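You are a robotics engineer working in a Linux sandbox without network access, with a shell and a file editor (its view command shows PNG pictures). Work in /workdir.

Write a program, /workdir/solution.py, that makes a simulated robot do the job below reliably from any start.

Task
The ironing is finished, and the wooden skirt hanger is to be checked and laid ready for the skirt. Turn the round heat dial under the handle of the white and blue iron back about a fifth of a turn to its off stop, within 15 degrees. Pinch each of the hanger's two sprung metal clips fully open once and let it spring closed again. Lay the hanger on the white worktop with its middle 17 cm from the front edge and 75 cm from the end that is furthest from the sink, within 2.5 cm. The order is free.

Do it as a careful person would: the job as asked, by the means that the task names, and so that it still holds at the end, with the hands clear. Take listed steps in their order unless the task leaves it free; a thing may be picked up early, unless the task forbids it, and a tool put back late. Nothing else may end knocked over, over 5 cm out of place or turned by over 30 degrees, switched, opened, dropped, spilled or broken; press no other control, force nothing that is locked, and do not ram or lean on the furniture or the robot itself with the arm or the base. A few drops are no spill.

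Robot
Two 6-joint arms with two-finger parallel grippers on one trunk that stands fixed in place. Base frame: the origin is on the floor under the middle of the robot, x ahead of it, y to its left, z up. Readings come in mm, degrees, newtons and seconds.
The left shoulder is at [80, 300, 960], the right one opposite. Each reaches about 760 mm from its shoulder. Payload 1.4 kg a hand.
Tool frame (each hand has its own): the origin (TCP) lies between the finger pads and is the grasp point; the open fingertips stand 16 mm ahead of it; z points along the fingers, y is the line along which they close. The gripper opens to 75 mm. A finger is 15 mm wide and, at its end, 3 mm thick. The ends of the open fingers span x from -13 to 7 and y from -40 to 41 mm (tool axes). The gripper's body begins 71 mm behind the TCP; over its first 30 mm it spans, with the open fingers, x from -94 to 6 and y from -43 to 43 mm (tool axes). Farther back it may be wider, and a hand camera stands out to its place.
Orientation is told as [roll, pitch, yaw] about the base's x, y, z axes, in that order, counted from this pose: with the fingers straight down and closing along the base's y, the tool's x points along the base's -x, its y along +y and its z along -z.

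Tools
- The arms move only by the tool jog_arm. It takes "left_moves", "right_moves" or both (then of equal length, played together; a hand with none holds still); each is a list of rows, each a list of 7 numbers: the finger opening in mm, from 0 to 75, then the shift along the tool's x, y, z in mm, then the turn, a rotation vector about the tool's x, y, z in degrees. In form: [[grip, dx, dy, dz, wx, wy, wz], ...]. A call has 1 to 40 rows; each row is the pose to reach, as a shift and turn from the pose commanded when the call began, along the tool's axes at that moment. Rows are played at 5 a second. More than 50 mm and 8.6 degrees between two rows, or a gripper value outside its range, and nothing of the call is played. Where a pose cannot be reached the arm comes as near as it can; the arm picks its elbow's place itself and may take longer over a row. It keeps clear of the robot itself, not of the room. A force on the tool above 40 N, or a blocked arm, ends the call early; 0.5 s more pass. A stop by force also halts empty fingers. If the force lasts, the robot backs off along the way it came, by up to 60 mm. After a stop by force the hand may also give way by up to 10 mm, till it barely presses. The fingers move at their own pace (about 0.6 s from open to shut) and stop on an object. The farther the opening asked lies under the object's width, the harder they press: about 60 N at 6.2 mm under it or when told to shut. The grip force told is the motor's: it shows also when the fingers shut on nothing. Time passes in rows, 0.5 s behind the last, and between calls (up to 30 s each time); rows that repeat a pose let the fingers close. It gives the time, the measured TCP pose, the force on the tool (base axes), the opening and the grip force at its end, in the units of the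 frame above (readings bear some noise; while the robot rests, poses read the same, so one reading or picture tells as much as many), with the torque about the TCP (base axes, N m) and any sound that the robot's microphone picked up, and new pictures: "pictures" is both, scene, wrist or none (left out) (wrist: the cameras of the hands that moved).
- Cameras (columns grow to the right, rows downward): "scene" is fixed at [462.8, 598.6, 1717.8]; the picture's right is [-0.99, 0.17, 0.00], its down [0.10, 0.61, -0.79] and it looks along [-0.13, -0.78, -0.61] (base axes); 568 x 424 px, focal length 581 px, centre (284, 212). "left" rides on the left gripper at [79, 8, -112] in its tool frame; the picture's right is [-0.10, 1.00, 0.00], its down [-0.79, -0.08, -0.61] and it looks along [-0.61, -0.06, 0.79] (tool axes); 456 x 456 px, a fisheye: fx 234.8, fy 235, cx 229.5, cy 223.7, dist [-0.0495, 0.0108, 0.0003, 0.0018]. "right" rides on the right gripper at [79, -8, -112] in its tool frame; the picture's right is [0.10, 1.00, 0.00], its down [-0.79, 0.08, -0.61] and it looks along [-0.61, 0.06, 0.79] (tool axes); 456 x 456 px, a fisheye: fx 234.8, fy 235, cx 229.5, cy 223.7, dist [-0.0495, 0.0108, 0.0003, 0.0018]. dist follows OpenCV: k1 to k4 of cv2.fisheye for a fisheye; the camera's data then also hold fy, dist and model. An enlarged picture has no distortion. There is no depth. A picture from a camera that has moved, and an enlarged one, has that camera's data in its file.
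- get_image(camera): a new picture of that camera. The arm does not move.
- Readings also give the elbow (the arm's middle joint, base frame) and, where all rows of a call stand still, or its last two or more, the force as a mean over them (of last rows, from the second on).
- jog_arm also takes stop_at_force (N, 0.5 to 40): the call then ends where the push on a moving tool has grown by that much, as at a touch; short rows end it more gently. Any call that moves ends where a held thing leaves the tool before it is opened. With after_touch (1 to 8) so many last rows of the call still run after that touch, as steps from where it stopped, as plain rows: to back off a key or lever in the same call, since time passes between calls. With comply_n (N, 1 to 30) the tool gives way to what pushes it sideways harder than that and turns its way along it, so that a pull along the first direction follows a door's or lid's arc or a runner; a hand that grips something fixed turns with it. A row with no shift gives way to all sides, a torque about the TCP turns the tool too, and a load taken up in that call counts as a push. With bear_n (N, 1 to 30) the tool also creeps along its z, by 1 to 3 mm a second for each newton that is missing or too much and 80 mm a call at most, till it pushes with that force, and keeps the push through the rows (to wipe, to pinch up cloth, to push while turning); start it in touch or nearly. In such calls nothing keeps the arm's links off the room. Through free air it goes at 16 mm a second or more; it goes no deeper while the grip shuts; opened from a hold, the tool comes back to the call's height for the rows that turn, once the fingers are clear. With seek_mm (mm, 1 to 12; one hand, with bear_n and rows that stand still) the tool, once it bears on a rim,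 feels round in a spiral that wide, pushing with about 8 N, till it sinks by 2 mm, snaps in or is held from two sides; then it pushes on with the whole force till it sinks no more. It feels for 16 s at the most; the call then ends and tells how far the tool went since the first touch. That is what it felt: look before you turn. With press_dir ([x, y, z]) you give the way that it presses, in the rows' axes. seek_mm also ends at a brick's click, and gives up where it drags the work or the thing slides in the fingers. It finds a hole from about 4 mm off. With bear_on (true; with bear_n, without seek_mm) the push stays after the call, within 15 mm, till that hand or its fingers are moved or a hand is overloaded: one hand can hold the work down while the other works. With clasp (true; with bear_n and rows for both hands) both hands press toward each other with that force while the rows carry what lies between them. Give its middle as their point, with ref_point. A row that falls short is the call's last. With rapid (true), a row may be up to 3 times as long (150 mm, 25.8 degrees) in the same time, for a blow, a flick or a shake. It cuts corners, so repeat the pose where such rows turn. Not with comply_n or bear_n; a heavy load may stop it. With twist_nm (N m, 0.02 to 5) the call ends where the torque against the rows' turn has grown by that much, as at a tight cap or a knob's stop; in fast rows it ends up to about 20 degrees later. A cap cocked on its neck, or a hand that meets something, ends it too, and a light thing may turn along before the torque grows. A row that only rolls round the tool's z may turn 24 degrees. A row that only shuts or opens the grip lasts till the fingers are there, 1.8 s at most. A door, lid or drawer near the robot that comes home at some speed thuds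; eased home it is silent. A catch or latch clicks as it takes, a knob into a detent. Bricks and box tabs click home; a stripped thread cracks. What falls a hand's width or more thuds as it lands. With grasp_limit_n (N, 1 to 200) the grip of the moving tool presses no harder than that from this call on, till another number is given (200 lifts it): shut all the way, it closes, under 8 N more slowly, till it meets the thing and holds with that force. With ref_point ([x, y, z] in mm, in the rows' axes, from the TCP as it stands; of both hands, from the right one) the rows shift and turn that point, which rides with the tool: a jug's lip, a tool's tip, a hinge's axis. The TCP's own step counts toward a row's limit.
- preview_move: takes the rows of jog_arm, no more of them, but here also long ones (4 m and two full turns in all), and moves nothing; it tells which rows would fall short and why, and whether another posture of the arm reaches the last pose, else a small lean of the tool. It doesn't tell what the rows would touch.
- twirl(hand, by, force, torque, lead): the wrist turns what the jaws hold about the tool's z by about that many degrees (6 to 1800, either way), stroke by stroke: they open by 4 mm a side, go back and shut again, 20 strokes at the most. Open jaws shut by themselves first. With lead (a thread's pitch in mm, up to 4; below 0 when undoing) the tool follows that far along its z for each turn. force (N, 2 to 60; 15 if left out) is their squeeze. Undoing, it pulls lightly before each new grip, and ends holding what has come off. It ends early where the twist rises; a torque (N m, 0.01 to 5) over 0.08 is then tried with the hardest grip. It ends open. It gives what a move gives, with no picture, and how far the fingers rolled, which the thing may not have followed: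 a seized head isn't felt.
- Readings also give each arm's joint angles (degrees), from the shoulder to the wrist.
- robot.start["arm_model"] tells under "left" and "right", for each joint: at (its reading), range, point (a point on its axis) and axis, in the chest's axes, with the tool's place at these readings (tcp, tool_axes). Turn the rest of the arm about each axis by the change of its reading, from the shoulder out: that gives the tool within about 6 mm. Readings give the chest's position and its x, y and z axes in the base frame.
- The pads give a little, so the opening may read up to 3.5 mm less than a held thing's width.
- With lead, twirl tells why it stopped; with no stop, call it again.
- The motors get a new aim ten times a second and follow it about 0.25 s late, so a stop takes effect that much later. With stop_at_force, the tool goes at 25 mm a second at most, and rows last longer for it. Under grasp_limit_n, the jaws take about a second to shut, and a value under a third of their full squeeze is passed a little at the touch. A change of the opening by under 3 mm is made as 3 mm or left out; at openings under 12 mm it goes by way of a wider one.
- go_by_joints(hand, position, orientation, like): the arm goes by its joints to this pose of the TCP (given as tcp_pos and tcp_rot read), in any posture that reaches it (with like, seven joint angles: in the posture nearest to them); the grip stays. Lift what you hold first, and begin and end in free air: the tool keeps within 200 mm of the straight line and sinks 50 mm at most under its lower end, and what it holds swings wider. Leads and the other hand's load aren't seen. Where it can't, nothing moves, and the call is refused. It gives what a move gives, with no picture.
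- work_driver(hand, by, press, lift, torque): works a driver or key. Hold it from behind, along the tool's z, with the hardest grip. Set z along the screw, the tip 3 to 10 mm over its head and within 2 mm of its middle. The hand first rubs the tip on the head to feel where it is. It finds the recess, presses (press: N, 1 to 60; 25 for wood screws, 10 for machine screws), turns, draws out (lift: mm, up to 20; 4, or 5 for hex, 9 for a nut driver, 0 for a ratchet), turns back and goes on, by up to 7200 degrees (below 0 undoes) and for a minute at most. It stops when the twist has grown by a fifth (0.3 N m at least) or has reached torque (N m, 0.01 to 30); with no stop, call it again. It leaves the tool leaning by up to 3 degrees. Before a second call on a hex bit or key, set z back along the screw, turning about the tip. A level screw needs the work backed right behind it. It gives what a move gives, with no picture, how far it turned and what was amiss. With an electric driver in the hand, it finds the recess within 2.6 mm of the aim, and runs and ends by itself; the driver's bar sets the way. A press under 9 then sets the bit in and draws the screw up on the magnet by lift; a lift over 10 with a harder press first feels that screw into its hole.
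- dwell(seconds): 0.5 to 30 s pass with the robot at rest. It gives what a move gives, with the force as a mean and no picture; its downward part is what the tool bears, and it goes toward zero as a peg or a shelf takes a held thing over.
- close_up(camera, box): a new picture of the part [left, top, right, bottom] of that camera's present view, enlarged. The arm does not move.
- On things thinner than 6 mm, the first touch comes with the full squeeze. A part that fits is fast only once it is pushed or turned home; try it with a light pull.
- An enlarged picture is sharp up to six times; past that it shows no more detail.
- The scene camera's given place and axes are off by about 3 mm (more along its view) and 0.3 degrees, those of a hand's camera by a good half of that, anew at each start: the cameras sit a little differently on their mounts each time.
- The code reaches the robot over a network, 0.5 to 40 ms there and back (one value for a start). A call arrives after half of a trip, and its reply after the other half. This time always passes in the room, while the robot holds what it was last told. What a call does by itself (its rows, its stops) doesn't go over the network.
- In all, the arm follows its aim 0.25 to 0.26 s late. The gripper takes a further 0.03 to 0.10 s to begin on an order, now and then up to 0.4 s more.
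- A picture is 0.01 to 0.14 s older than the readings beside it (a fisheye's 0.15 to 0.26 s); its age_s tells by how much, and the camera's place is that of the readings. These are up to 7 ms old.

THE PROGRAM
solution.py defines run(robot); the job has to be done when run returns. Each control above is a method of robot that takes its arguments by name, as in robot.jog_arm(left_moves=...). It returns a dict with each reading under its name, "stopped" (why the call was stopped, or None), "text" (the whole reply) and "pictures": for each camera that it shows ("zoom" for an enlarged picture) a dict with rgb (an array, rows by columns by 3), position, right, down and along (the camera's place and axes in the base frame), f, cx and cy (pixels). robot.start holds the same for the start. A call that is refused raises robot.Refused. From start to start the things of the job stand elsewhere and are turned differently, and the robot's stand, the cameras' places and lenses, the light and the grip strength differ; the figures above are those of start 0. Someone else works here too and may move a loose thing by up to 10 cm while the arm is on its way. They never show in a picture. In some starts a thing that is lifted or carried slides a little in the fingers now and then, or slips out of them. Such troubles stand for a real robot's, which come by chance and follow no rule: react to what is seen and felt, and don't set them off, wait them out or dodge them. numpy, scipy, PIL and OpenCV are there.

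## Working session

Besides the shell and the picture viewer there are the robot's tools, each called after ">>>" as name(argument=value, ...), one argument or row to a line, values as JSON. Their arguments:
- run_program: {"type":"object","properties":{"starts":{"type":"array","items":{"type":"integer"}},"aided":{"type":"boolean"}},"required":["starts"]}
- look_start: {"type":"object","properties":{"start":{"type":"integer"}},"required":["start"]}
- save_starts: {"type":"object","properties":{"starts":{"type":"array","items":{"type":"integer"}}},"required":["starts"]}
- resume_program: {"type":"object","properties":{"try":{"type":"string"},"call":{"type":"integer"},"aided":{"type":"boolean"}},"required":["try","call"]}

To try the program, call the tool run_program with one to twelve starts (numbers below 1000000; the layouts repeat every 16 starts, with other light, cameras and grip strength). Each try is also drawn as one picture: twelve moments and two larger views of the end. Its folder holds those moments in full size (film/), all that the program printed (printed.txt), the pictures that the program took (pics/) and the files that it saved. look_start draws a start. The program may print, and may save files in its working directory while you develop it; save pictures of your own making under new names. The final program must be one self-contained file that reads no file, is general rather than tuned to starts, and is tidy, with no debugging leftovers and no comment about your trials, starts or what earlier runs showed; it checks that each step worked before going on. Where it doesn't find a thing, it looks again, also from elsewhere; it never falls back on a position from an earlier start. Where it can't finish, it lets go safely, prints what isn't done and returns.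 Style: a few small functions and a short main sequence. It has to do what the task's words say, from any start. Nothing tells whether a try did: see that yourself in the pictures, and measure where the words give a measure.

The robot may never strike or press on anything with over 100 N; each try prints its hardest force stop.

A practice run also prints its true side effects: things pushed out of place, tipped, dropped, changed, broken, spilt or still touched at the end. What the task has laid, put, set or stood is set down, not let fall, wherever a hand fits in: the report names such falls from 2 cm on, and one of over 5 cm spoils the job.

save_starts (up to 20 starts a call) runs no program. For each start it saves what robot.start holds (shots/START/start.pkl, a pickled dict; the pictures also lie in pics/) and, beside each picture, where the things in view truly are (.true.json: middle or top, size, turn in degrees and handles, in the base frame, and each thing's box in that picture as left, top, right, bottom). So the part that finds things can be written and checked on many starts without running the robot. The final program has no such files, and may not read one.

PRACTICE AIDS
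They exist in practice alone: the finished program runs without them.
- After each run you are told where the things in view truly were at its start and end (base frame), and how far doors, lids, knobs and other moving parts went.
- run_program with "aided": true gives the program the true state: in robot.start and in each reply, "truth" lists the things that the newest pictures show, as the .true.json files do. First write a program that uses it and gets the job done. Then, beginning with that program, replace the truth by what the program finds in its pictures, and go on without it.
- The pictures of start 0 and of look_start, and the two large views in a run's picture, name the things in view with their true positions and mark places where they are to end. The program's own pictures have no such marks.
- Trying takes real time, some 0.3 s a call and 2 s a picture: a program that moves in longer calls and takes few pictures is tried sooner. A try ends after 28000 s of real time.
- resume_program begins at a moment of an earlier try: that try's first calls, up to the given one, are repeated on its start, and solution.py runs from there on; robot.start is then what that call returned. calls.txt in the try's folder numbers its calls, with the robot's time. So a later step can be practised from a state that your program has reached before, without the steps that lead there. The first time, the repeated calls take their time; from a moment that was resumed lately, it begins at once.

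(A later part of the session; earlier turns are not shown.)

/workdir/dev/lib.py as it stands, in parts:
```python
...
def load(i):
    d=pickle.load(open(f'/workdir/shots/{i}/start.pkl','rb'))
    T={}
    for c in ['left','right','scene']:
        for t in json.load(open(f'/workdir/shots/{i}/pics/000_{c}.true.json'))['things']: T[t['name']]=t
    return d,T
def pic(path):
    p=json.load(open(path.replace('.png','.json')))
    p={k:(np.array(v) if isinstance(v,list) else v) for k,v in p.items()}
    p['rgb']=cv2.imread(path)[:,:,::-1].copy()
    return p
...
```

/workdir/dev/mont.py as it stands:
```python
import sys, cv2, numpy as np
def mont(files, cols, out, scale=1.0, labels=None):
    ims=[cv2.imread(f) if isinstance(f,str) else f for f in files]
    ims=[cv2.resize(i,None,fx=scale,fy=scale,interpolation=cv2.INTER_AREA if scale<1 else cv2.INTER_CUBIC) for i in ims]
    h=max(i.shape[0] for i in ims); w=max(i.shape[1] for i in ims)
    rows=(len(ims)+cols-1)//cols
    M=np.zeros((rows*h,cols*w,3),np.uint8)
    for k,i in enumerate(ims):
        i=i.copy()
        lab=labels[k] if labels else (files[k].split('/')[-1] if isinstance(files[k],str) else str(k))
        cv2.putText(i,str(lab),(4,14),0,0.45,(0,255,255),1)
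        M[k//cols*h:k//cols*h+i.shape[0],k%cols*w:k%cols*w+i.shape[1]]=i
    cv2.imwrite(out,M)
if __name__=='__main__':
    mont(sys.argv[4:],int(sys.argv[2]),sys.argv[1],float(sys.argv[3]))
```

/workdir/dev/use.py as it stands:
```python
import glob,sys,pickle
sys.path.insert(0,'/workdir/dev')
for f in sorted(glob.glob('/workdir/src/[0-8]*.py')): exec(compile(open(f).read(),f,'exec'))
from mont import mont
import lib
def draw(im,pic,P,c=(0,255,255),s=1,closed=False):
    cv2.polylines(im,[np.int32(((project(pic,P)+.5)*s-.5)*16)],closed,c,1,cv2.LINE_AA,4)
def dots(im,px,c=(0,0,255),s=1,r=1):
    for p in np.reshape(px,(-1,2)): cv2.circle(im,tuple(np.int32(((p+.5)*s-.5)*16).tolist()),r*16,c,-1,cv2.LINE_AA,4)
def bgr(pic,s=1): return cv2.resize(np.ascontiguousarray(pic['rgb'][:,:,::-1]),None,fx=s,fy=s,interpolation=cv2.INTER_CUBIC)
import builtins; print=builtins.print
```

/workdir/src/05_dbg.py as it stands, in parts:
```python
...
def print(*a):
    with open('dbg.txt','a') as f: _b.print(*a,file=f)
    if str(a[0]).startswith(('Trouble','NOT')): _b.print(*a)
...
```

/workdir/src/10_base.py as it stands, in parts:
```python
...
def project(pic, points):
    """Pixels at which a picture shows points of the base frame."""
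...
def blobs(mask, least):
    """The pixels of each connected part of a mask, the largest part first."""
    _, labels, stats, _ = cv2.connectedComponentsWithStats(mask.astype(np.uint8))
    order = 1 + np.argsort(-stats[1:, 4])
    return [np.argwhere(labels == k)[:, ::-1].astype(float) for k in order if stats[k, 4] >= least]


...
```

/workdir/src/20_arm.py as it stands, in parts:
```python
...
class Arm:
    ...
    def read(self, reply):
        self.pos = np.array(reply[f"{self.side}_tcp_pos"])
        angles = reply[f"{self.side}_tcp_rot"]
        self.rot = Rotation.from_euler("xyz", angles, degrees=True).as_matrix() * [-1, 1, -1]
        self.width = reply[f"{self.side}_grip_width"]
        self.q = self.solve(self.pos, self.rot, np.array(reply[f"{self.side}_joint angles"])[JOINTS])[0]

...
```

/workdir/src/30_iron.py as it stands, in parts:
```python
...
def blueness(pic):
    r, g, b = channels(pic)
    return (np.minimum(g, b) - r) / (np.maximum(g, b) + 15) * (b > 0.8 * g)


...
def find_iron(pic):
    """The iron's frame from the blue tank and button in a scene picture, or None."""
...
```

```bash
cd /workdir && cat src/32_dial.py src/50_job.py
```

```text
MARKS = np.array([[-0.5, 53.6, 67.8], [-27.1, 113.3, -39.8], [-34.3, -70.4, -19.5]])   # button; tank's near corners
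DISC, DISC_THICK, RIB_HIGH = 23.9, 2.5, 7.1  # radius and thickness of the dial; height of its rib
RISE = 17.0                                 # degrees by which the fingers come from above
NIB = np.array([-5.0, 3.0, 16.0])           # the corner of the shut fingers that works the rib (tool axes)
STAND_OFF = [-55, 35, 12]                   # with the nib here, the hand's camera sees the whole dial
STROKES = (2.3, 20), (1.5, 35), (2.5, 35), (3.5, 40)    # the nib's height over the face, and its follow-through


def landmarks(pic, dial, iron):
    """Pixels of the steam button and the tank's two near corners in a hand picture."""
    parts = blobs(blueness(pic) > 0.13, 100)
    if len(parts) < 2:
        return None
    flat = [(on_plane(pic, part, dial - 15 * iron[:, 2], iron[:, 2]) - dial) @ iron for part in parts[:4]]
    button = int(np.argmax([f.mean(0) @ [1, 1, 0] for f in flat]))
    tank, flat = (np.vstack([v for k, v in enumerate(values[:4]) if k != button]) for values in (parts, flat))
    reach = flat @ np.transpose([unit([-0.5, 1, 0]), unit([-1, -1, 0])])
    weights = np.exp(reach - reach.max(0))
    return np.vstack([parts[button].mean(0), (weights / weights.sum(0)).T @ tank])


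def rim_pixels(pic, dial, iron):
    """Pixels on the dial's outline against the blue tank, and the height of each over its face."""
    radial = spin(np.arange(0, 360, 4)[:, None] * Z) @ X @ iron.T
    height = np.where(radial @ (pic["position"] - dial) > 0, -DISC_THICK, 0)
    steps = DISC + np.linspace(-4, 4, 81)
    pixels = project(pic, dial + radial[:, None] * steps[:, None] + height[:, None, None] * iron[:, 2])
    blue = sample(blueness(pic), pixels)
    good = (blue[:, :8].max(1) < 0.05) & (blue[:, -8:].min(1) > 0.13)
    edge = gaussian_filter1d(np.minimum(blue, 0.25), 2, order=1).argmax(1)
    return pixels[np.arange(len(edge)), edge][good], height[good]


def fit_iron(view, marks, dial, iron, zoom=None):
    """The iron's frame that best explains the landmarks and, if given, an enlarged dial; and the misfit."""
    pixels, height = rim_pixels(zoom, dial, iron) if zoom else (np.zeros((0, 2)), np.zeros(0))

    def misfit(v):
        origin, axes = dial + v[:3], spin(v[3:]) @ iron
        rim = (on_plane(zoom or view, pixels, origin + height[:, None] * axes[:, 2], axes[:, 2]) - origin) @ axes
        return np.r_[((project(view, origin + MARKS @ axes.T) - marks) / [[1], [1], [2]]).ravel(),
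                     np.hypot(rim[:, 0], rim[:, 1]) - DISC, v[3:] / 5]
    fit = least_squares(misfit, np.zeros(6), loss="soft_l1")
    DBG.fit = pixels, fit.fun
    return dial + fit.x[:3], spin(fit.x[3:]) @ iron, abs(fit.fun[:6]).max()


def dial_angle(zoom, dial, iron):
    """Degrees that the dial stands from off, by its red mark; None if that is hidden."""
    r, g, b = channels(zoom)
    for part in blobs(r > 1.6 * np.maximum(g, b) + 10, 30):
        x, y, _ = (on_plane(zoom, part.mean(0), dial + RIB_HIGH * iron[:, 2], iron[:, 2]) - dial) @ iron
        if 10 < np.hypot(x, y) < 20:
            return np.degrees(np.arctan2(y, -x))
    return None


def see_dial(robot, dial, iron):
    """The iron's frame and the dial's angle, from the right hand's camera."""
    view = picture(robot, "right")
    marks = landmarks(view, dial, iron)
    if marks is None:
        raise Trouble("the hand camera does not show the iron")
    dial, iron, _ = fit_iron(view, marks, dial, iron)
    zoom = enlarge(robot, "right", view, dial + 35 * np.vstack([iron.T[:2], -iron.T[:2]]))
    dial, iron, misfit = fit_iron(view, marks, dial, iron, zoom)
    if misfit > 4:
        raise Trouble("the hand camera does not show the iron clearly")
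    return dial, iron, dial_angle(zoom, dial, iron)


def stylus_axes(iron, slant=39, rise=RISE):
    """Tool axes that reach in under the handle with the fingers' sloping edge along the dial."""
    return iron @ spin(-rise * Z) @ spin(slant * Y) @ np.column_stack([Z, -Y, X])


def nib_of(arm, dial, iron):
    return (arm.pos + arm.rot @ NIB - dial) @ iron


def move_nib(arm, dial, iron, places, **how):
    """Take the nib through places of the iron's frame. The wrist's readings lean, the arm's shifts do not."""
    upright = iron_axes(np.degrees(np.arctan2(iron[1, 0], iron[0, 0])))
    rot = stylus_axes(iron)
    now = (arm.pos + rot @ NIB - dial) @ iron
    arm.slide(arm.pos + (np.array(places) - now) @ upright.T, rot, **how)


def touch_face(robot, arm, dial, iron):
    """Rest the nib on the dial's face; gives how high the camera then takes it to be."""
    for height, touching in ((9, False), (-5, True)):
        move_nib(arm, dial, iron, [-13, -13, height], step=3 if touching else 8, touching=touching)
        dial, iron, _ = see_dial(robot, dial, iron)
        DBG.dial(arm, dial, iron, _)
    face = nib_of(arm, dial, iron)[2]
    move_nib(arm, dial, iron, [[-20, -13, 13], [-45, 0, 15], STAND_OFF], step=8, touching=True)
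    return face


def stroke_dial(robot, arm, dial, iron, angle, height, follow):
    """Set the nib over the rib's red end, `height` mm off the dial's face, and press that end round.

    The arm is soft: it makes its force by aiming `follow` mm and more beyond the rib."""
    fingers, push = spin(-RISE * Z), spin(-min(38, 10 + 0.5 * angle) * Z) @ -Y
    start = spin(-angle * Z) @ [-21, 4, height] + fingers @ [4, 8, 0]
    move_nib(arm, dial, iron, start + [-17, 6, 3], step=6)
    dial, iron, _ = see_dial(robot, dial, iron)
    DBG.dial(arm, dial, iron, _, start)
    for _ in range(3):
        move_nib(arm, dial, iron, start, step=6)
        DBG.say('read', nib_of(arm, dial, iron) - start, 'lag', (arm.pos - arm.pose(arm.aim)[0]) @ iron)
        if np.all(abs(nib_of(arm, dial, iron) - start) < [2.5, 4, 1.5]):
            break
    way = start + np.cumsum([fingers @ [0, -14, 0], 30 * push, [0, -follow, 0]], axis=0)
    move_nib(arm, dial, iron, way, step=3, touching=True)
    DBG.stroke(arm, dial, iron)
    move_nib(arm, dial, iron, [nib_of(arm, dial, iron) + [0, 10, 0], [-35, 25, 11]], step=5, touching=True)


def face_dial(robot, arm, dial, iron):
    """Bring the shut fingers before the iron; gives its frame as the hand's camera sees it."""
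    arm.fingers(0)
    arm.travel(arm.goal(dial + iron @ [-115, 45, 70], stylus_axes(iron, slant=50, rise=27)))
    dial, iron, _ = see_dial(robot, dial, iron)
    DBG.dial(arm, dial, iron, _)
    return dial, iron


def dial_to_off(robot, arm, dial, iron):
    """Reach in under the handle, stroke the dial till it is seen at off, and come out again."""
    outside, face = arm.q, None
    for stroke in (*STROKES, None):
        move_nib(arm, dial, iron, STAND_OFF)
        dial, iron, angle = see_dial(robot, dial, iron)
        DBG.dial(arm, dial, iron, angle)
        if angle is None or angle < 4 or stroke is None:
            break
        if face is None:
            face = touch_face(robot, arm, dial, iron)
        height, follow = stroke
        stroke_dial(robot, arm, dial, iron, angle, face + height, follow)
    arm.swing(outside)
    arm.travel(FOLDED)
    if angle is None or angle > 10:
        raise Trouble("the dial was not seen at its off stop")




# ----------------------------------------------------------------- the job

class Job:
    """The three steps. Each may be begun anew after trouble, and goes on from what it then sees."""

    def __init__(self, robot):
        self.robot, self.left, self.right = robot, Arm(robot, "left"), Arm(robot, "right")
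        self.worktop, self.far_error, self.clips = None, 0.0, [-1, 1]
        self.shift = np.zeros(3)            # from where the scene camera sees the hanger to where the left hand does

    def views(self, from_hands):
        """Pictures of the worktop: from the scene camera with the arms ever farther aside, then from each hand."""
        for arm in (self.left, self.right):
            arm.travel(ASIDE[arm.side])
            yield "scene", picture(self.robot, "scene")
        for arm in (self.left, self.right) if from_hands else ():
            arm.travel(OVERLOOK[arm.side])
            pic = picture(self.robot, arm.side)
            arm.travel(ASIDE[arm.side])
            yield arm.side, pic

    def look_for(self, name, finder, *known, from_hands=True):
        """What a finder finds first, and the camera that showed it."""
        for camera, pic in self.views(from_hands):
            found = finder(pic, *known)
            if found is not None:
                return found, camera
        raise Trouble(f"the {name} was not found")

    def on_worktop(self, from_edge, from_end):
        """The point of the worktop at these distances from its front edge and its far end."""
        if self.worktop is None:
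            self.right.travel(ASIDE["right"])
            self.worktop, _ = self.look_for("worktop", find_worktop, from_hands=False)
            DBG.worktop(self.worktop)
        corner, inward, sinkward = self.worktop
        return corner + from_edge * inward + (from_end - self.far_error) * sinkward

    def goal(self):
        """The hanger's frame in its place, with the bar in line with the left arm."""
        point = self.on_worktop(FROM_EDGE, FROM_END)
        x, y, _ = point - self.left.points[0]
        return lying(point, np.degrees(np.arctan2(y, x)))

    def between_arms(self, yaw):
        """The hanger's frame where both arms reach it."""
        return lying([self.on_worktop(90, FROM_END)[0], -40], yaw)

    def see_hanger(self):
        return self.look_for("hanger", find_hanger, self.goal())

    def bring_near(self, hanger):
        """Lay the hanger between the arms, with whichever of them reaches it."""
        near = self.between_arms(-10)
        for grips in (GRIPS, LONG_GRIPS):
            for arm in (self.right, self.left):
                grip = choose_grip(arm, [hanger, near], grips)
                if grip is not None:
                    DBG.say('near', arm.side, hanger[0], hanger[1][:, 0], grip)
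                    take(self.robot, arm, hanger, grip)
                    lay(arm, near, grip)
                    return arm.travel(FOLDED)
        raise Trouble("the hanger is out of reach")

    def fetch(self, hanger, camera, frames):
        """Get the hanger into the left hand, which is to bring it to these frames and to its goal.

        Gives the grip, and the goal as that arm's readings have it."""
        centre, axes = goal = self.goal()
        for _ in range(3):
            grip = choose_grip(self.left, [hanger, goal, *frames])
            DBG.say('fetch', hanger[0], hanger[1][:, 0], grip, camera)
            if grip is not None:
                shift = take(self.robot, self.left, hanger, grip)
                if camera == "scene" and np.linalg.norm(shift) < 32:
                    self.shift = shift
                return grip, (centre + self.shift, axes)
            self.bring_near(hanger)
            hanger, camera = self.see_hanger()
        raise Trouble("the left hand does not reach the hanger")

    def turn_dial(self):
        (guess, axes), camera = self.look_for("iron", find_iron)
        dial, iron = face_dial(self.robot, self.right, guess, axes)
        error = guess - dial + (axes - iron) @ BUTTON_SEEN
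        if camera == "scene" and np.linalg.norm(error) < 45:
            self.far_error = FAR_SHARE * error[1]
        DBG.say('far', error)
        dial_to_off(self.robot, self.right, dial, iron)

    def pinch_clips(self):
        """The left hand holds the hanger with its hook side raised, the right one pinches."""
        if not self.clips:
            return
        level = self.between_arms(-30)
        held = level[0] + HOLD_HEIGHT * Z, level[1] @ spin(HOLD_ROLL * X)
        grip, goal = self.fetch(*self.see_hanger(), [level, held])
        self.left.slide(*grip_pose(level, grip, 30))
        self.left.slide(*grip_pose(held, grip))
        try:
            self.right.fingers(46)
            self.right.travel(self.right.goal(*pinch_pose(held, self.clips[0], *APPROACH[0])))
            while self.clips:
                pinch(self.robot, self.right, self.left, held, self.clips[0])
                self.clips.pop(0)
        finally:
            withdraw(self.right)
            if self.left.holds_bar():
                self.left.slide(*grip_pose(level, grip, 30))
                lay(self.left, self.between_arms(-10) if self.clips else goal, grip)

    def measure_hanger(self):
        """Like see_hanger; but where the scene camera does not show it, the left hand measures it from close by."""
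        hanger, camera = self.see_hanger()
        grip = None if camera == "scene" else choose_grip(self.left, [hanger])
        if grip is None:
            return hanger, camera
        centre, axes = found = hover(self.robot, self.left, hanger, grip)
        self.left.slide(*grip_pose(found, grip, 70))
        self.left.travel(ASIDE["left"])
        return (centre - self.shift, axes), "left"

    def place_hanger(self):
        """Measure where the hanger lies, and lay it anew till that is its place."""
        for limit in (6, 8, 10):
            hanger, camera = self.measure_hanger()
            miss = np.linalg.norm(middle(hanger) - middle(self.goal()))
            DBG.say('miss %.1f' % miss, camera, middle(hanger) - middle(self.goal()), DBG.scores[-6:])
            if miss < limit:
                return
            grip, goal = self.fetch(hanger, camera, [])
            lay(self.left, goal, grip)
        raise Trouble("the hanger was not seen in its place")


def withdraw(arm):
    """Set down and let go of what the hand holds, draw it back along its fingers and fold the arm."""
    with suppress(Trouble):
        if arm.holds_bar():
            arm.slide(np.r_[arm.pos[:2], TOP + 10], step=4, touching=True)
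    with suppress(Trouble):
        if arm.width > arm.grip + 3:
            arm.fingers(max(46, min(75, arm.width + 15)))
        if arm.pos[2] < TOP + 190 and abs(arm.q - FOLDED)[1:].max() > 5:
            arm.slide(arm.pos - 50 * arm.rot[:, 2], touching=True)
    with suppress(Trouble):
        arm.travel(FOLDED)


def run(robot):
    job = Job(robot)
    steps = {"turn the iron's dial off": job.turn_dial,
             "pinch both clips": job.pinch_clips,
             "lay the hanger in its place": job.place_hanger}
    for name, step in steps.items():
        for _ in range(7):
            try:
                step()
                break
            except (Trouble, ValueError, robot.Refused) as trouble:
                print(f"Trouble in the step '{name}': {trouble}")
                withdraw(job.right)
                withdraw(job.left)
        else:
            print(f"NOT DONE: {name}")
```

```bash
cd /workdir && cat > dev/t60.py <<'E'
exec(open('/workdir/dev/use.py').read())
ims=[]
for n in ['000','002','007']:
    p=lib.pic(f'runs/034_start1032/pics/{n}_scene.png')
    b=blueness(p)
    parts=blobs(b>0.13,8)
    print(n,[(len(q),q.mean(0).round(1).tolist()) for q in parts][:8])
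    ims.append(bgr(p,1.5)); ims.append(cv2.resize(cv2.cvtColor(np.uint8(np.clip(b*3,0,1)*255),cv2.COLOR_GRAY2BGR),None,fx=1.5,fy=1.5))
cv2.imwrite('/tmp/a.png',np.vstack([np.hstack(ims[0:2]),np.hstack(ims[4:6])]))
E
python3 dev/t60.py; ls runs/034_start1032; cat runs/034_start1032/calls.txt | head -30 | cut -c1-160
```

```text
000 [(793, [221.5, 120.8]), (67, [556.0, 78.0]), (57, [252.9, 119.7])]
002 [(786, [221.5, 120.6]), (72, [556.2, 78.1]), (56, [253.0, 119.7])]
007 [(785, [221.5, 120.6]), (68, [555.9, 77.8]), (57, [252.9, 119.7])]
calls.txt
film
film.png
pics
printed.txt
solution.py
1 4.0 s jog_arm
2 4.0 s get_image
3 6.8 s jog_arm
4 8.9 s jog_arm
5 12.7 s jog_arm
6 12.7 s get_image
7 17.9 s jog_arm
8 20.2 s jog_arm
9 20.2 s get_image
10 22.6 s jog_arm
11 27.8 s jog_arm
12 31.7 s jog_arm
13 34.5 s jog_arm
14 36.8 s jog_arm
15 36.8 s get_image
16 39.2 s jog_arm
17 41.9 s jog_arm
18 45.7 s jog_arm
19 49.4 s jog_arm
20 51.4 s jog_arm
21 55.3 s jog_arm
22 59.3 s jog_arm
23 59.3 s get_image
24 61.2 s jog_arm
25 65.0 s jog_arm
26 65.0 s get_image
27 70.2 s jog_arm
28 72.5 s jog_arm
29 72.6 s get_image
30 74.9 s jog_arm
```

View /tmp/a.png

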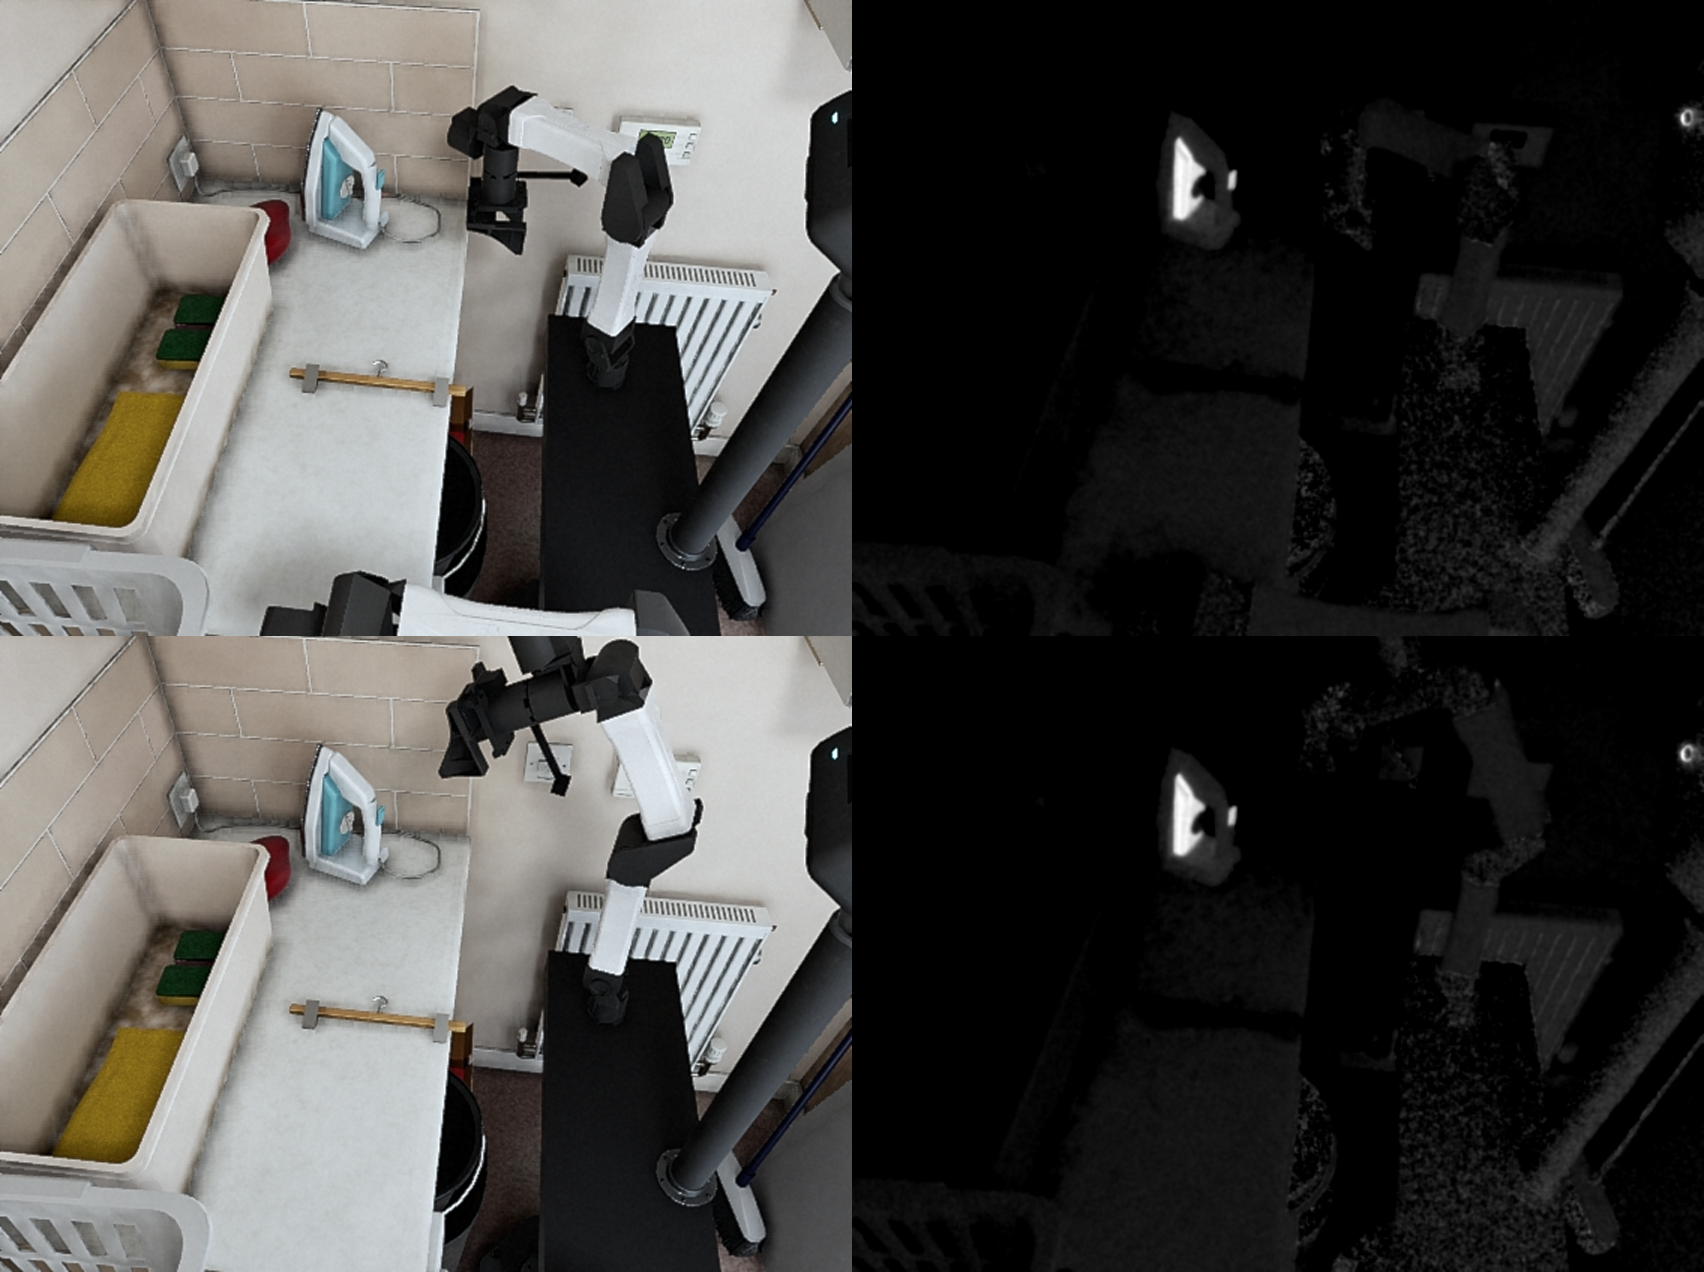

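>>> save_starts(
  starts=[300,301,302,303,304,305,306,307,308,309,310,311,312,313,314,315,316,317,318,319],
)

```text
shots/300: start.pkl, pics/000_scene.true.json, pics/000_right.true.json, pics/000_left.true.json
shots/301: start.pkl, pics/000_scene.true.json, pics/000_right.true.json, pics/000_left.true.json
shots/302: start.pkl, pics/000_scene.true.json, pics/000_right.true.json, pics/000_left.true.json
shots/303: start.pkl, pics/000_scene.true.json, pics/000_right.true.json, pics/000_left.true.json
shots/304: start.pkl, pics/000_scene.true.json, pics/000_right.true.json, pics/000_left.true.json
shots/305: start.pkl, pics/000_scene.true.json, pics/000_right.true.json, pics/000_left.true.json
shots/306: start.pkl, pics/000_scene.true.json, pics/000_right.true.json, pics/000_left.true.json
shots/307: start.pkl, pics/000_scene.true.json, pics/000_right.true.json, pics/000_left.true.json
shots/308: start.pkl, pics/000_scene.true.json, pics/000_right.true.json, pics/000_left.true.json
shots/309: start.pkl, pics/000_scene.true.json, pics/000_right.true.json, pics/000_left.true.json
shots/310: start.pkl, pics/000_scene.true.json, pics/000_right.true.json, pics/000_left.true.json
shots/311: start.pkl, pics/000_scene.true.json, pics/000_right.true.json, pics/000_left.true.json
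shots/312: start.pkl, pics/000_scene.true.json, pics/000_right.true.json, pics/000_left.true.json
shots/313: start.pkl, pics/000_scene.true.json, pics/000_right.true.json, pics/000_left.true.json
shots/314: start.pkl, pics/000_scene.true.json, pics/000_right.true.json, pics/000_left.true.json
shots/315: start.pkl, pics/000_scene.true.json, pics/000_right.true.json, pics/000_left.true.json
shots/316: start.pkl, pics/000_scene.true.json, pics/000_right.true.json, pics/000_left.true.json
shots/317: start.pkl, pics/000_scene.true.json, pics/000_right.true.json, pics/000_left.true.json
shots/318: start.pkl, pics/000_scene.true.json, pics/000_right.true.json, pics/000_left.true.json
shots/319: start.pkl, pics/000_scene.true.json, pics/000_right.true.json, pics/000_left.true.json
```

```bash
cd /workdir && cat src/40_hanger.py src/42_top.py
```

```text
# -------------------------------------------------------------- the hanger
# Its frame: the origin is the middle of the bar, y points to the hook and z out of the
# side that carries the clips' levers.

CLIP_AT, BAR_HEIGHT = 110.0, TOP + 6
MIDDLE = 7.0                                # from the bar's axis to the middle of the whole hanger
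# Places along the bar where bare wood begins or ends, their heights over its top face, and their weights.
WHOLE_BAR = np.array([[-170, -150, -121, -99, 99, 121, 150, 170],
                      [-1, -1, 4, 4, 4, 4, -1, -1], [1, -2, 4, -4, 4, -4, 2, -1]])
NEAR_END = np.array([[20, 99, 121, 150, 170], [0, 6, 6, 0, 0], [-1, 4, -4, 2, -1]])


def middle(hanger):
    return hanger[0] + MIDDLE * hanger[1][:, 1]


def plan_view(pic, centre, along, half, normal=Z, step=1.5, shady=False):
    """A grid on a plane, how far its colour stands out as a wooden stripe, and its brightness.

    With `shady`, colour counts for more where it is dark, which tells shaded wood from brownish shadows."""
    a, b = (np.arange(-h, h, step) for h in half)
    grid = centre + a[:, None, None] * np.cross(normal, along) + b[None, :, None] * along
    pixels = project(pic, grid)
    r, g, b = channels(pic)
    wood = sample((r - b) * (g > 0.55 * r) * (350 / (r + 150) if shady else 1), pixels)
    return grid, cv2.morphologyEx(wood, cv2.MORPH_TOPHAT, np.ones((31, 31))), sample(r, pixels)


def match_bar(pic, point, along, pattern):
    """Slide a pattern of wood and clips along a stripe: the best score (0 if it is no sharp peak) and its place."""
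    _, wood, light = plan_view(pic, point, along, (60, 400))
    wood, light, at = wood[37:44].mean(0), light[37:44].mean(0), np.arange(-400, 400, 1.5)
    share = np.clip(wood / max(1, np.percentile(wood[abs(at) < 40], 75)), 0, 1)
    total = 1.5 * np.cumsum((share - 0.5) * (light > 45))
    eye, shifts = pic["position"] - point, np.arange(-160, 160, 0.5)
    seen = eye @ along + (shifts[:, None] + pattern[0] - eye @ along) / (1 - pattern[1] / eye[2])
    scores = np.interp(seen, at + 0.75, total) @ pattern[2]
    shift = shifts[scores.argmax()]
    sharp = scores.max() - scores[abs(shifts - shift) > 10].max() > 10
    DBG.scores.append((round(scores.max()), round(scores.max() - scores[abs(shifts - shift) > 10].max())))
    return scores.max() * sharp, point + shift * along


def find_bars(pic, near, along, half, pattern, least, bridge=1):
    """Score and frame of each stripe around a point that fits a pattern, pointing about `along`; the best first.

    Pieces that lie in line, less than `bridge` grid steps apart, count as one stripe."""
    grid, wood, _ = plan_view(pic, np.r_[near[:2], BAR_HEIGHT + 5], along, half)
    bars = []
    for part in blobs(cv2.morphologyEx(np.uint8(wood > 22), cv2.MORPH_CLOSE, np.ones((1, bridge))), 250)[:8]:
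        points = grid[tuple(part.astype(int).T[::-1])]
        spread, ways = np.linalg.eigh(np.cov(points.T))
        if spread[2] > 18 ** 2 and spread[1] < 11 ** 2:
            way = ways[:, 2] * np.sign(ways[:, 2] @ along)
            score, centre = match_bar(pic, points.mean(0), way, pattern)
            bars.append((score, centre - 5 * Z, np.column_stack([way, np.cross(Z, way), Z])))
    return sorted((bar for bar in bars if bar[0] > least), key=lambda bar: -bar[0])


def find_hanger(pic, goal):
    """The frame of the hanger lying on the worktop, or None. Laid at its goal, a part of it is enough."""
    along = goal[1][:, 0]
    whole = find_bars(pic, 500 * X - 50 * Y, -X, (480, 360), WHOLE_BAR, 85)
    ends = find_bars(pic, goal[0] + 95 * along, along, (60, 80), NEAR_END, 40, bridge=21)
    for score, centre, axes in whole + ends:
        if np.linalg.norm(centre - goal[0]) < 35 and axes[:, 0] @ along > 0.97:
            return centre, axes
        if score > 105:
            left, right = (plan_view(pic, centre + side * axes[:, 1], axes[:, 0], (15, 25))[2] for side in (34, -34))
            hook_on_right = abs(np.diff(right)).mean() > abs(np.diff(left)).mean()
            DBG.detail = abs(np.diff(right)).mean(), abs(np.diff(left)).mean()
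            return centre, axes @ spin(180 * hook_on_right * Z)
    return None


def refind_hanger(pic, hanger, end, within):
    """The hanger's frame from the picture of a hand that hovers over one end of it."""
    centre, axes = hanger
    for _, seen, ways in find_bars(pic, centre + 55 * end * axes[:, 0], end * axes[:, 0], (75, 75), NEAR_END, 40):
        if np.linalg.norm(seen - centre) < within:
            return seen, ways * [end, end, 1]
    raise Trouble("the hanger is no longer where it was seen")


def refind_held(pic, hanger, clip, sights):
    """The frame of the hanger in the other hand, from the end of its bar as seen from the hook's side.

    Adds the line of sight to that end to the earlier ones, which give its distance."""
    centre, axes = hanger
    end = np.array([148, -6, 0]) * clip
    grid, wood, _ = plan_view(pic, centre + axes @ (end - 35 * clip * X), axes[:, 0], (60, 85),
                              normal=axes[:, 1], step=1.0, shady=True)
    parts = blobs(wood > max(30, 0.56 * np.percentile(wood, 97)), 400)
    if not parts:
        raise Trouble("the hand camera does not show the held bar")
    x, y, z = ((grid[tuple(parts[0].astype(int).T[::-1])] - centre) @ axes).T
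    tip = clip * np.percentile(clip * x, 99.5)
    near = abs(x - tip) < 75
    slope, height = np.polyfit(x[near] - tip, z[near], 1)
    sights.append((pic["position"], unit(centre + axes @ [tip, y[0], height] - pic["position"])))
    seen = crossing(sights, centre + axes @ end)
    DBG.held((seen - centre) @ axes - end, slope)
    if abs(slope) > 0.3 or np.linalg.norm(seen - centre - axes @ end) > 50:
        raise Trouble("the bar has shifted in the fingers")
    axes = axes @ spin(-np.degrees(np.arctan(slope)) * Y)
    return seen - axes @ end, axes


# ------------------------------------------------------------- the worktop

# The hanger's place. The task asks for 170 mm from the front edge, while its marked place lies
# 141 mm from the edge that shows; FROM_EDGE is within the tolerance of both.
FROM_EDGE, FROM_END = 154.0, 750.0
TOP_THICK = 40.0
# A slight tilt of the scene camera misplaces far things more than near ones. This share of
# its error at the iron is its error in the stretch from the far end to the hanger's place.
FAR_SHARE = 0.6


def steps_across(image, pic, starts, way, offsets):
    """How sharply an image rises at each offset along `way`: the median over lines from several starts."""
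    values = sample(image, project(pic, starts[:, None] + offsets[:, None] * way))
    return np.median(gaussian_filter1d(values, 3, order=1, mode="nearest"), 0)


def find_worktop(pic):
    """The corner of the worktop's front edge and far end, and its inward and sinkward directions; or None."""
    r, g, _ = channels(pic, 0.5)
    offsets, ways = np.arange(240.0, 480), spin(np.arange(-4, 4.1, 0.25)[:, None] * Z)
    rises = np.array([steps_across(g, pic, TOP * Z + np.arange(-400, 150, 5)[:, None] * way[:, 1], way[:, 0], offsets)
                      for way in ways])
    edges, _ = find_peaks(rises.max(0), height=max(3, 0.5 * rises.max()), distance=20)
    if len(edges) == 0:
        return None
    at = edges[-1]                          # any others belong to things before the worktop
    inward, sinkward, _ = ways[rises[:, at].argmax()].T
    eye = pic["position"]
    # From in front of the worktop, the step is the lower edge of its front face.
    edge = offsets[at] + max(0, offsets[at] - eye @ inward) * TOP_THICK / (eye[2] - TOP)
    offsets = np.arange(-950.0, -400)
    starts = TOP * Z + (edge + np.arange(20, 120, 2))[:, None] * inward
    wall = -steps_across((r - g) / (r + 10), pic, starts, sinkward, offsets)
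    DBG.top = rises.max(), np.sort(rises.max(0)[abs(np.arange(240) - at) > 12])[-1], wall.max() * 1000, np.sort(wall[abs(np.arange(550) - wall.argmax()) > 20])[-1] * 1000
    if wall.max() < 0.002:
        return None
    return edge * inward + offsets[wall.argmax()] * sinkward + TOP * Z, inward, sinkward
```

>>> save_starts(
  starts=[320,321,322,323,324,325,326,327,328,329,330,331,332,333,334,335,336,337,338,339],
)

```text
shots/320: start.pkl, pics/000_scene.true.json, pics/000_right.true.json, pics/000_left.true.json
shots/321: start.pkl, pics/000_scene.true.json, pics/000_right.true.json, pics/000_left.true.json
shots/322: start.pkl, pics/000_scene.true.json, pics/000_right.true.json, pics/000_left.true.json
shots/323: start.pkl, pics/000_scene.true.json, pics/000_right.true.json, pics/000_left.true.json
shots/324: start.pkl, pics/000_scene.true.json, pics/000_right.true.json, pics/000_left.true.json
shots/325: start.pkl, pics/000_scene.true.json, pics/000_right.true.json, pics/000_left.true.json
shots/326: start.pkl, pics/000_scene.true.json, pics/000_right.true.json, pics/000_left.true.json
shots/327: start.pkl, pics/000_scene.true.json, pics/000_right.true.json, pics/000_left.true.json
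shots/328: start.pkl, pics/000_scene.true.json, pics/000_right.true.json, pics/000_left.true.json
shots/329: start.pkl, pics/000_scene.true.json, pics/000_right.true.json, pics/000_left.true.json
shots/330: start.pkl, pics/000_scene.true.json, pics/000_right.true.json, pics/000_left.true.json
shots/331: start.pkl, pics/000_scene.true.json, pics/000_right.true.json, pics/000_left.true.json
shots/332: start.pkl, pics/000_scene.true.json, pics/000_right.true.json, pics/000_left.true.json
shots/333: start.pkl, pics/000_scene.true.json, pics/000_right.true.json, pics/000_left.true.json
shots/334: start.pkl, pics/000_scene.true.json, pics/000_right.true.json, pics/000_left.true.json
shots/335: start.pkl, pics/000_scene.true.json, pics/000_right.true.json, pics/000_left.true.json
shots/336: start.pkl, pics/000_scene.true.json, pics/000_right.true.json, pics/000_left.true.json
shots/337: start.pkl, pics/000_scene.true.json, pics/000_right.true.json, pics/000_left.true.json
shots/338: start.pkl, pics/000_scene.true.json, pics/000_right.true.json, pics/000_left.true.json
shots/339: start.pkl, pics/000_scene.true.json, pics/000_right.true.json, pics/000_left.true.json
```

>>> save_starts(
  starts=[340,341,342,343,344,345,346,347,348,349,350,351,352,353,354,355,356,357,358,359],
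)

```text
shots/340: start.pkl, pics/000_scene.true.json, pics/000_right.true.json, pics/000_left.true.json
shots/341: start.pkl, pics/000_scene.true.json, pics/000_right.true.json, pics/000_left.true.json
shots/342: start.pkl, pics/000_scene.true.json, pics/000_right.true.json, pics/000_left.true.json
shots/343: start.pkl, pics/000_scene.true.json, pics/000_right.true.json, pics/000_left.true.json
shots/344: start.pkl, pics/000_scene.true.json, pics/000_right.true.json, pics/000_left.true.json
shots/345: start.pkl, pics/000_scene.true.json, pics/000_right.true.json, pics/000_left.true.json
shots/346: start.pkl, pics/000_scene.true.json, pics/000_right.true.json, pics/000_left.true.json
shots/347: start.pkl, pics/000_scene.true.json, pics/000_right.true.json, pics/000_left.true.json
shots/348: start.pkl, pics/000_scene.true.json, pics/000_right.true.json, pics/000_left.true.json
shots/349: start.pkl, pics/000_scene.true.json, pics/000_right.true.json, pics/000_left.true.json
shots/350: start.pkl, pics/000_scene.true.json, pics/000_right.true.json, pics/000_left.true.json
shots/351: start.pkl, pics/000_scene.true.json, pics/000_right.true.json, pics/000_left.true.json
shots/352: start.pkl, pics/000_scene.true.json, pics/000_right.true.json, pics/000_left.true.json
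shots/353: start.pkl, pics/000_scene.true.json, pics/000_right.true.json, pics/000_left.true.json
shots/354: start.pkl, pics/000_scene.true.json, pics/000_right.true.json, pics/000_left.true.json
shots/355: start.pkl, pics/000_scene.true.json, pics/000_right.true.json, pics/000_left.true.json
shots/356: start.pkl, pics/000_scene.true.json, pics/000_right.true.json, pics/000_left.true.json
shots/357: start.pkl, pics/000_scene.true.json, pics/000_right.true.json, pics/000_left.true.json
shots/358: start.pkl, pics/000_scene.true.json, pics/000_right.true.json, pics/000_left.true.json
shots/359: start.pkl, pics/000_scene.true.json, pics/000_right.true.json, pics/000_left.true.json
```

>>> save_starts(
  starts=[360,361,362,363,364,365,366,367,368,369,370,371,372,373,374,375,376,377,378,379],
)

```text
shots/360: start.pkl, pics/000_scene.true.json, pics/000_right.true.json, pics/000_left.true.json
shots/361: start.pkl, pics/000_scene.true.json, pics/000_right.true.json, pics/000_left.true.json
shots/362: start.pkl, pics/000_scene.true.json, pics/000_right.true.json, pics/000_left.true.json
shots/363: start.pkl, pics/000_scene.true.json, pics/000_right.true.json, pics/000_left.true.json
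shots/364: start.pkl, pics/000_scene.true.json, pics/000_right.true.json, pics/000_left.true.json
shots/365: start.pkl, pics/000_scene.true.json, pics/000_right.true.json, pics/000_left.true.json
shots/366: start.pkl, pics/000_scene.true.json, pics/000_right.true.json, pics/000_left.true.json
shots/367: start.pkl, pics/000_scene.true.json, pics/000_right.true.json, pics/000_left.true.json
shots/368: start.pkl, pics/000_scene.true.json, pics/000_right.true.json, pics/000_left.true.json
shots/369: start.pkl, pics/000_scene.true.json, pics/000_right.true.json, pics/000_left.true.json
shots/370: start.pkl, pics/000_scene.true.json, pics/000_right.true.json, pics/000_left.true.json
shots/371: start.pkl, pics/000_scene.true.json, pics/000_right.true.json, pics/000_left.true.json
shots/372: start.pkl, pics/000_scene.true.json, pics/000_right.true.json, pics/000_left.true.json
shots/373: start.pkl, pics/000_scene.true.json, pics/000_right.true.json, pics/000_left.true.json
shots/374: start.pkl, pics/000_scene.true.json, pics/000_right.true.json, pics/000_left.true.json
shots/375: start.pkl, pics/000_scene.true.json, pics/000_right.true.json, pics/000_left.true.json
shots/376: start.pkl, pics/000_scene.true.json, pics/000_right.true.json, pics/000_left.true.json
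shots/377: start.pkl, pics/000_scene.true.json, pics/000_right.true.json, pics/000_left.true.json
shots/378: start.pkl, pics/000_scene.true.json, pics/000_right.true.json, pics/000_left.true.json
shots/379: start.pkl, pics/000_scene.true.json, pics/000_right.true.json, pics/000_left.true.json
```

```bash
cd /workdir && cat src/45_carry.py; cat shots/300/pics/000_scene.true.json | python3 -c "
import json,sys
d=json.load(sys.stdin)
for t in d['things']: print({k:v for k,v in t.items()})" | cut -c1-260
```

```text
# --------------------------------------------------- handling the hanger

# A grip: the end of the bar that the hand leans to, by how many degrees, and how far from the middle it grips.
GRIPS = [(end, lean, 38) for end in (1, -1) for lean in (20, 25, 15, 30, 10, 0)]
LONG_GRIPS = [(end, lean, 72) for end in (1, -1) for lean in (30, 38)]
HOLD_HEIGHT, HOLD_ROLL = 44.0, 50.0         # how the left hand offers the clips to the right one
APPROACH = (95, 50), (67, 25), (40, 0)      # how far back and aside from a clip the right hand looks at it


def lying(point, yaw):
    """The frame of a hanger that lies with its middle at a point and its hook to the right."""
    axes = spin((180 + yaw) * Z)
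    return np.r_[point[:2], BAR_HEIGHT] - MIDDLE * axes[:, 1], axes


def grip_pose(hanger, grip, rise=0.0):
    """The tool's pose on the bar with its tip level with the bar's underside, or some way above."""
    (centre, axes), (end, lean, at) = hanger, grip
    rot = np.diag([end, -end, -1]) @ spin(-lean * Y)
    return centre + axes @ [end * at, 0, -6 - (rot @ [7, 0, 16])[2]] + rise * Z, axes @ rot


def choose_grip(arm, hangers, grips=GRIPS):
    """A grip with which the arm can hold the hanger in all these frames, or None."""
    def merit(grip):
        return min(8, *(arm.slack(*grip_pose(hanger, grip, rise)) for hanger in hangers for rise in (0, 70)))
    grip = max(grips, key=merit)
    return grip if merit(grip) > 2 else None


def touch_down(arm, hanger, grip):
    """Lower the hand to its place on the lying bar, till the worktop lightly stops it."""
    for rise in range(-10, -45, -7):
        pos, rot = grip_pose(hanger, grip, rise)
        arm.slide(pos, rot, step=4, touching=True)
        DBG.at(arm, grip_pose(hanger, grip)[0], 'down')
        if arm.pos[2] - pos[2] > 8:
            break


def hover(robot, arm, hanger, grip):
    """Bring the open hand close over the hanger, looking again on the way; gives its frame as the hand sees it."""
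    arm.fingers(50)
    arm.travel(arm.goal(*grip_pose(hanger, grip, 70)))
    found = refind_hanger(picture(robot, arm.side), hanger, grip[0], within=55)
    DBG.bar(arm, found, hanger)
    arm.slide(*grip_pose(found, grip, 35))
    return refind_hanger(picture(robot, arm.side), found, grip[0], within=12)


def take(robot, arm, hanger, grip):
    """Grip and lift the hanger; gives how far from `hanger` the hand found it."""
    found = hover(robot, arm, hanger, grip)
    DBG.bar(arm, found, hanger)
    arm.slide(*grip_pose(found, grip, 15))
    touch_down(arm, found, grip)
    arm.fingers(0)
    arm.check_hold()
    arm.slide(*grip_pose(found, grip, 30), step=6, touching=True)
    DBG.at(arm, grip_pose(found, grip, 30)[0], 'lift')
    return found[0] - hanger[0]


def lay(arm, hanger, grip):
    """Carry the hanger low over the worktop, set it down in a frame and let go."""
    arm.slide(*grip_pose(hanger, grip, 30))
    arm.check_hold()
    arm.slide(*grip_pose(hanger, grip, 14), step=6)
    touch_down(arm, hanger, grip)
    arm.fingers(45)
    arm.slide(*grip_pose(hanger, grip, 70), step=10, touching=True)


def pinch_pose(hanger, clip, back=0.0, aside=0.0):
    """The tool's pose with one finger over a clip's lever and the other under the bar, or some way off.

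    It slants toward the robot, and tilts so that the pad bears on the lever's very end."""
    centre, axes = hanger
    rot = axes @ spin(-10 * X) @ spin(-15 * Z) @ np.column_stack([X, Z, -Y])
    return centre + axes @ [clip * CLIP_AT + 5, 0, 4] - rot @ [aside, 0, back], rot


def pinch(robot, arm, holder, hanger, clip):
    """Pinch a clip of the held hanger open and let it spring shut.

    Fully open, it thuds against its stop and keeps the fingers farther apart than the bare bar."""
    deeper = 0
    for _ in range(3):
        sights = []
        for back, aside in APPROACH:
            arm.slide(*pinch_pose(hanger, clip, back, aside))
            hanger = refind_held(picture(robot, arm.side), hanger, clip, sights)
        holder.check_hold()
        arm.slide(*pinch_pose(hanger, clip, 36), step=6)
        arm.slide(*pinch_pose(hanger, clip, -deeper), step=6, touching=True)
        DBG.pinch(arm, hanger, clip, deeper, 0)
        width = arm.fingers(0)
        opened = arm.heard_thud and 14 < width < 22
        DBG.pinch(arm, hanger, clip, deeper, 1)
        arm.fingers(46)
        arm.slide(*pinch_pose(hanger, clip, 90), touching=True)
        if opened:
            return
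        deeper += 12 if width <= 14 else -8
    raise Trouble("a clip was not pinched fully open")
{'name': 'steam iron heat dial', 'centre': [575.0, -521.0, 1018.0], 'handles': [[572.0, -520.0, 1018.0]], 'moves': 'turns', 'axis': [0.93, -0.34, 0.16], 'pivot': [579.0, -522.0, 1019.0], 'now': 70.0, 'shut_open': [0.0, 270.0], 'box': [89, 159, 97, 182]}
{'name': 'skirt hanger left clip', 'centre': [587.0, -230.0, 923.0], 'handles': [[587.0, -249.0, 932.0]], 'moves': 'turns', 'axis': [1.0, 0.0, 0.0], 'pivot': [587.0, -234.0, 924.0], 'now': -0.0, 'shut_open': [0.0, 22.0], 'box': [124, 272, 146, 299]}
{'name': 'skirt hanger right clip', 'centre': [367.0, -230.0, 923.0], 'handles': [[367.0, -249.0, 932.0]], 'moves': 'turns', 'axis': [1.0, 0.0, 0.0], 'pivot': [367.0, -234.0, 924.0], 'now': -0.0, 'shut_open': [0.0, 22.0], 'box': [237, 239, 258, 262]}
{'name': 'skirt hanger', 'centre': [477.0, -251.0, 916.0], 'size': [300.0, 81.0, 12.0], 'yaw': -180.0, 'tilt': 0, 'foot_top_z': [910.0, 922.0], 'box': [122, 242, 265, 300]}
{'name': 'white worktop', 'top': [480.0, -100.0, 910.0], 'size': [220.0, 600.0], 'yaw': -180.0}
{'name': 'washer programme dial', 'centre': [299.0, 220.0, 754.0], 'handles': [[293.0, 220.0, 754.0]], 'moves': 'turns', 'axis': [1.0, 0.0, 0.0], 'pivot': [308.0, 220.0, 754.0], 'now': 0.0, 'shut_open': [0.0, 300.0]}
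{'name': 'washer start button', 'centre': [305.0, 423.0, 730.0], 'handles': [[302.0, 423.0, 730.0]], 'moves': 'slides', 'axis': [1.0, 0.0, 0.0], 'now': -0.0, 'shut_open': [0.0, 3.0]}
{'name': 'washer extra rinse button', 'centre': [305.0, 467.0, 730.0], 'handles': [[302.0, 467.0, 730.0]], 'moves': 'slides', 'axis': [1.0, 0.0, 0.0], 'now': -0.0, 'shut_open': [0.0, 3.0]}
{'name': 'steam iron', 'centre': [569.0, -519.0, 1035.0], 'size': [272.0, 119.0, 148.0], 'yaw': 160.0, 'tilt': 99, 'foot_top_z': [889.0, 1181.0], 'box': [51, 95, 131, 227]}
{'name': 'washer spin speed button', 'centre': [305.0, 511.0, 730.0], 'handles': [[302.0, 511.0, 730.0]], 'moves': 'slides', 'axis': [1.0, 0.0, 0.0], 'now': -0.0, 'shut_open': [0.0, 3.0]}
{'name': 'steam iron cord', 'centre': [621.0, -588.0, 918.0], 'corners': [[918.0, -575.0, 964.0], [918.0, -575.0, 949.0], [428.0, -498.0, 915.0], [406.0, -595.0, 913.0]], 'top_z': 978.0, 'box': [100, 181, 179, 208]}
```

```bash
cd /workdir && cat > dev/t61.py <<'E'
exec(open('/workdir/dev/use.py').read())
import os
R=[]
for i in sorted(map(int,os.listdir('shots'))):
    d,T=lib.load(i); p=d['pictures']['scene']
    p={k:(np.array(v) if isinstance(v,list) else v) for k,v in p.items()}
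    b=blueness(p); parts=blobs(b>0.13,8)
    f=find_iron(p)
    t=np.array(T['steam iron heat dial']['centre']); ax=np.array(T['steam iron heat dial']['axis'])
    px=project(p,t).astype(int)
    win=b[max(0,px[1]-80):px[1]+80,max(0,px[0]-80):px[0]+80]
    e=None if f is None else np.r_[f[0]-t, np.degrees(np.arctan2(*np.cross(f[1][:,2],-ax)[2:],f[1][:,2]@-ax))].round().tolist()
    yaw=None if f is None else round(np.degrees(np.arctan2(f[1][1,0],f[1][0,0])))
    R.append((i,[len(q) for q in parts][:5],round(float(np.median(win)),3),round(float(np.percentile(win,90)),3),round(float(np.median(b[tuple(parts[0].astype(int).T[::-1])])),2),e,yaw))
for r in R:
    if r[5] is None or len(r[1])>2 or np.linalg.norm(r[5][:3])>25 or r[3]>0.07: print(*r)
print(len(R), 'yaw',min(r[6] for r in R if r[6] is not None),max(r[6] for r in R if r[6] is not None),'tank',min(r[1][0] for r in R),'tankblue',min(r[4] for r in R),max(r[4] for r in R))
E
python3 dev/t61.py
python3 - <<'E'
import cv2,numpy as np
a=[cv2.imread(f'/workdir/runs/034_start1032/pics/{n}.png') for n in ('011_left','019_right','000_right')]
cv2.imwrite('/tmp/a.png',np.hstack(a))
E
```

```text
208 [636, 27, 21] -0.188 0.0 0.29 [13.0, -9.0, 0.0, -0.0] -110
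209 [1713, 99, 9, 8] -0.039 0.083 0.33 [-7.0, -32.0, 0.0, 1.0] -111
220 [1015, 56, 35, 12] -0.153 -0.018 0.26 [11.0, -1.0, 0.0, -3.0] -107
231 [676, 31] -0.161 -0.016 0.27 [14.0, 23.0, 0.0, -4.0] -106
232 [822, 47, 19] -0.099 0.025 0.29 [4.0, 8.0, 0.0, -3.0] -107
312 [751, 52, 15, 10] -0.109 0.003 0.28 [13.0, -4.0, 0.0, -2.0] -108
315 [804, 66, 57] -0.069 0.038 0.3 [8.0, -3.0, 0.0, -3.0] -108
318 [1394, 103] 0.007 0.073 0.31 [-1.0, -5.0, 0.0, -1.0] -109
322 [470] -0.343 0.0 0.15 None None
329 [639] -0.222 -0.103 0.23 None None
335 [477, 39, 29] -0.113 -0.002 0.28 [16.0, 4.0, 0.0, -4.0] -106
341 [674, 48] -0.139 0.003 0.3 [-2.0, 29.0, 0.0, -4.0] -106
342 [535] -0.239 0.0 0.23 None None
364 [768, 62, 11] -0.112 -0.001 0.29 [12.0, -1.0, 0.0, -4.0] -106
367 [785, 59, 9] -0.037 0.028 0.3 [8.0, 4.0, 0.0, -4.0] -106
373 [983, 71] -0.127 0.021 0.3 [-1.0, 30.0, 0.0, -3.0] -107
375 [1319, 61] -0.121 0.0 0.3 [8.0, 29.0, 0.0, -0.0] -110
376 [751, 74, 58] -0.024 0.052 0.3 None None
136 yaw -122 -104 tank 410 tankblue 0.15 0.33
```

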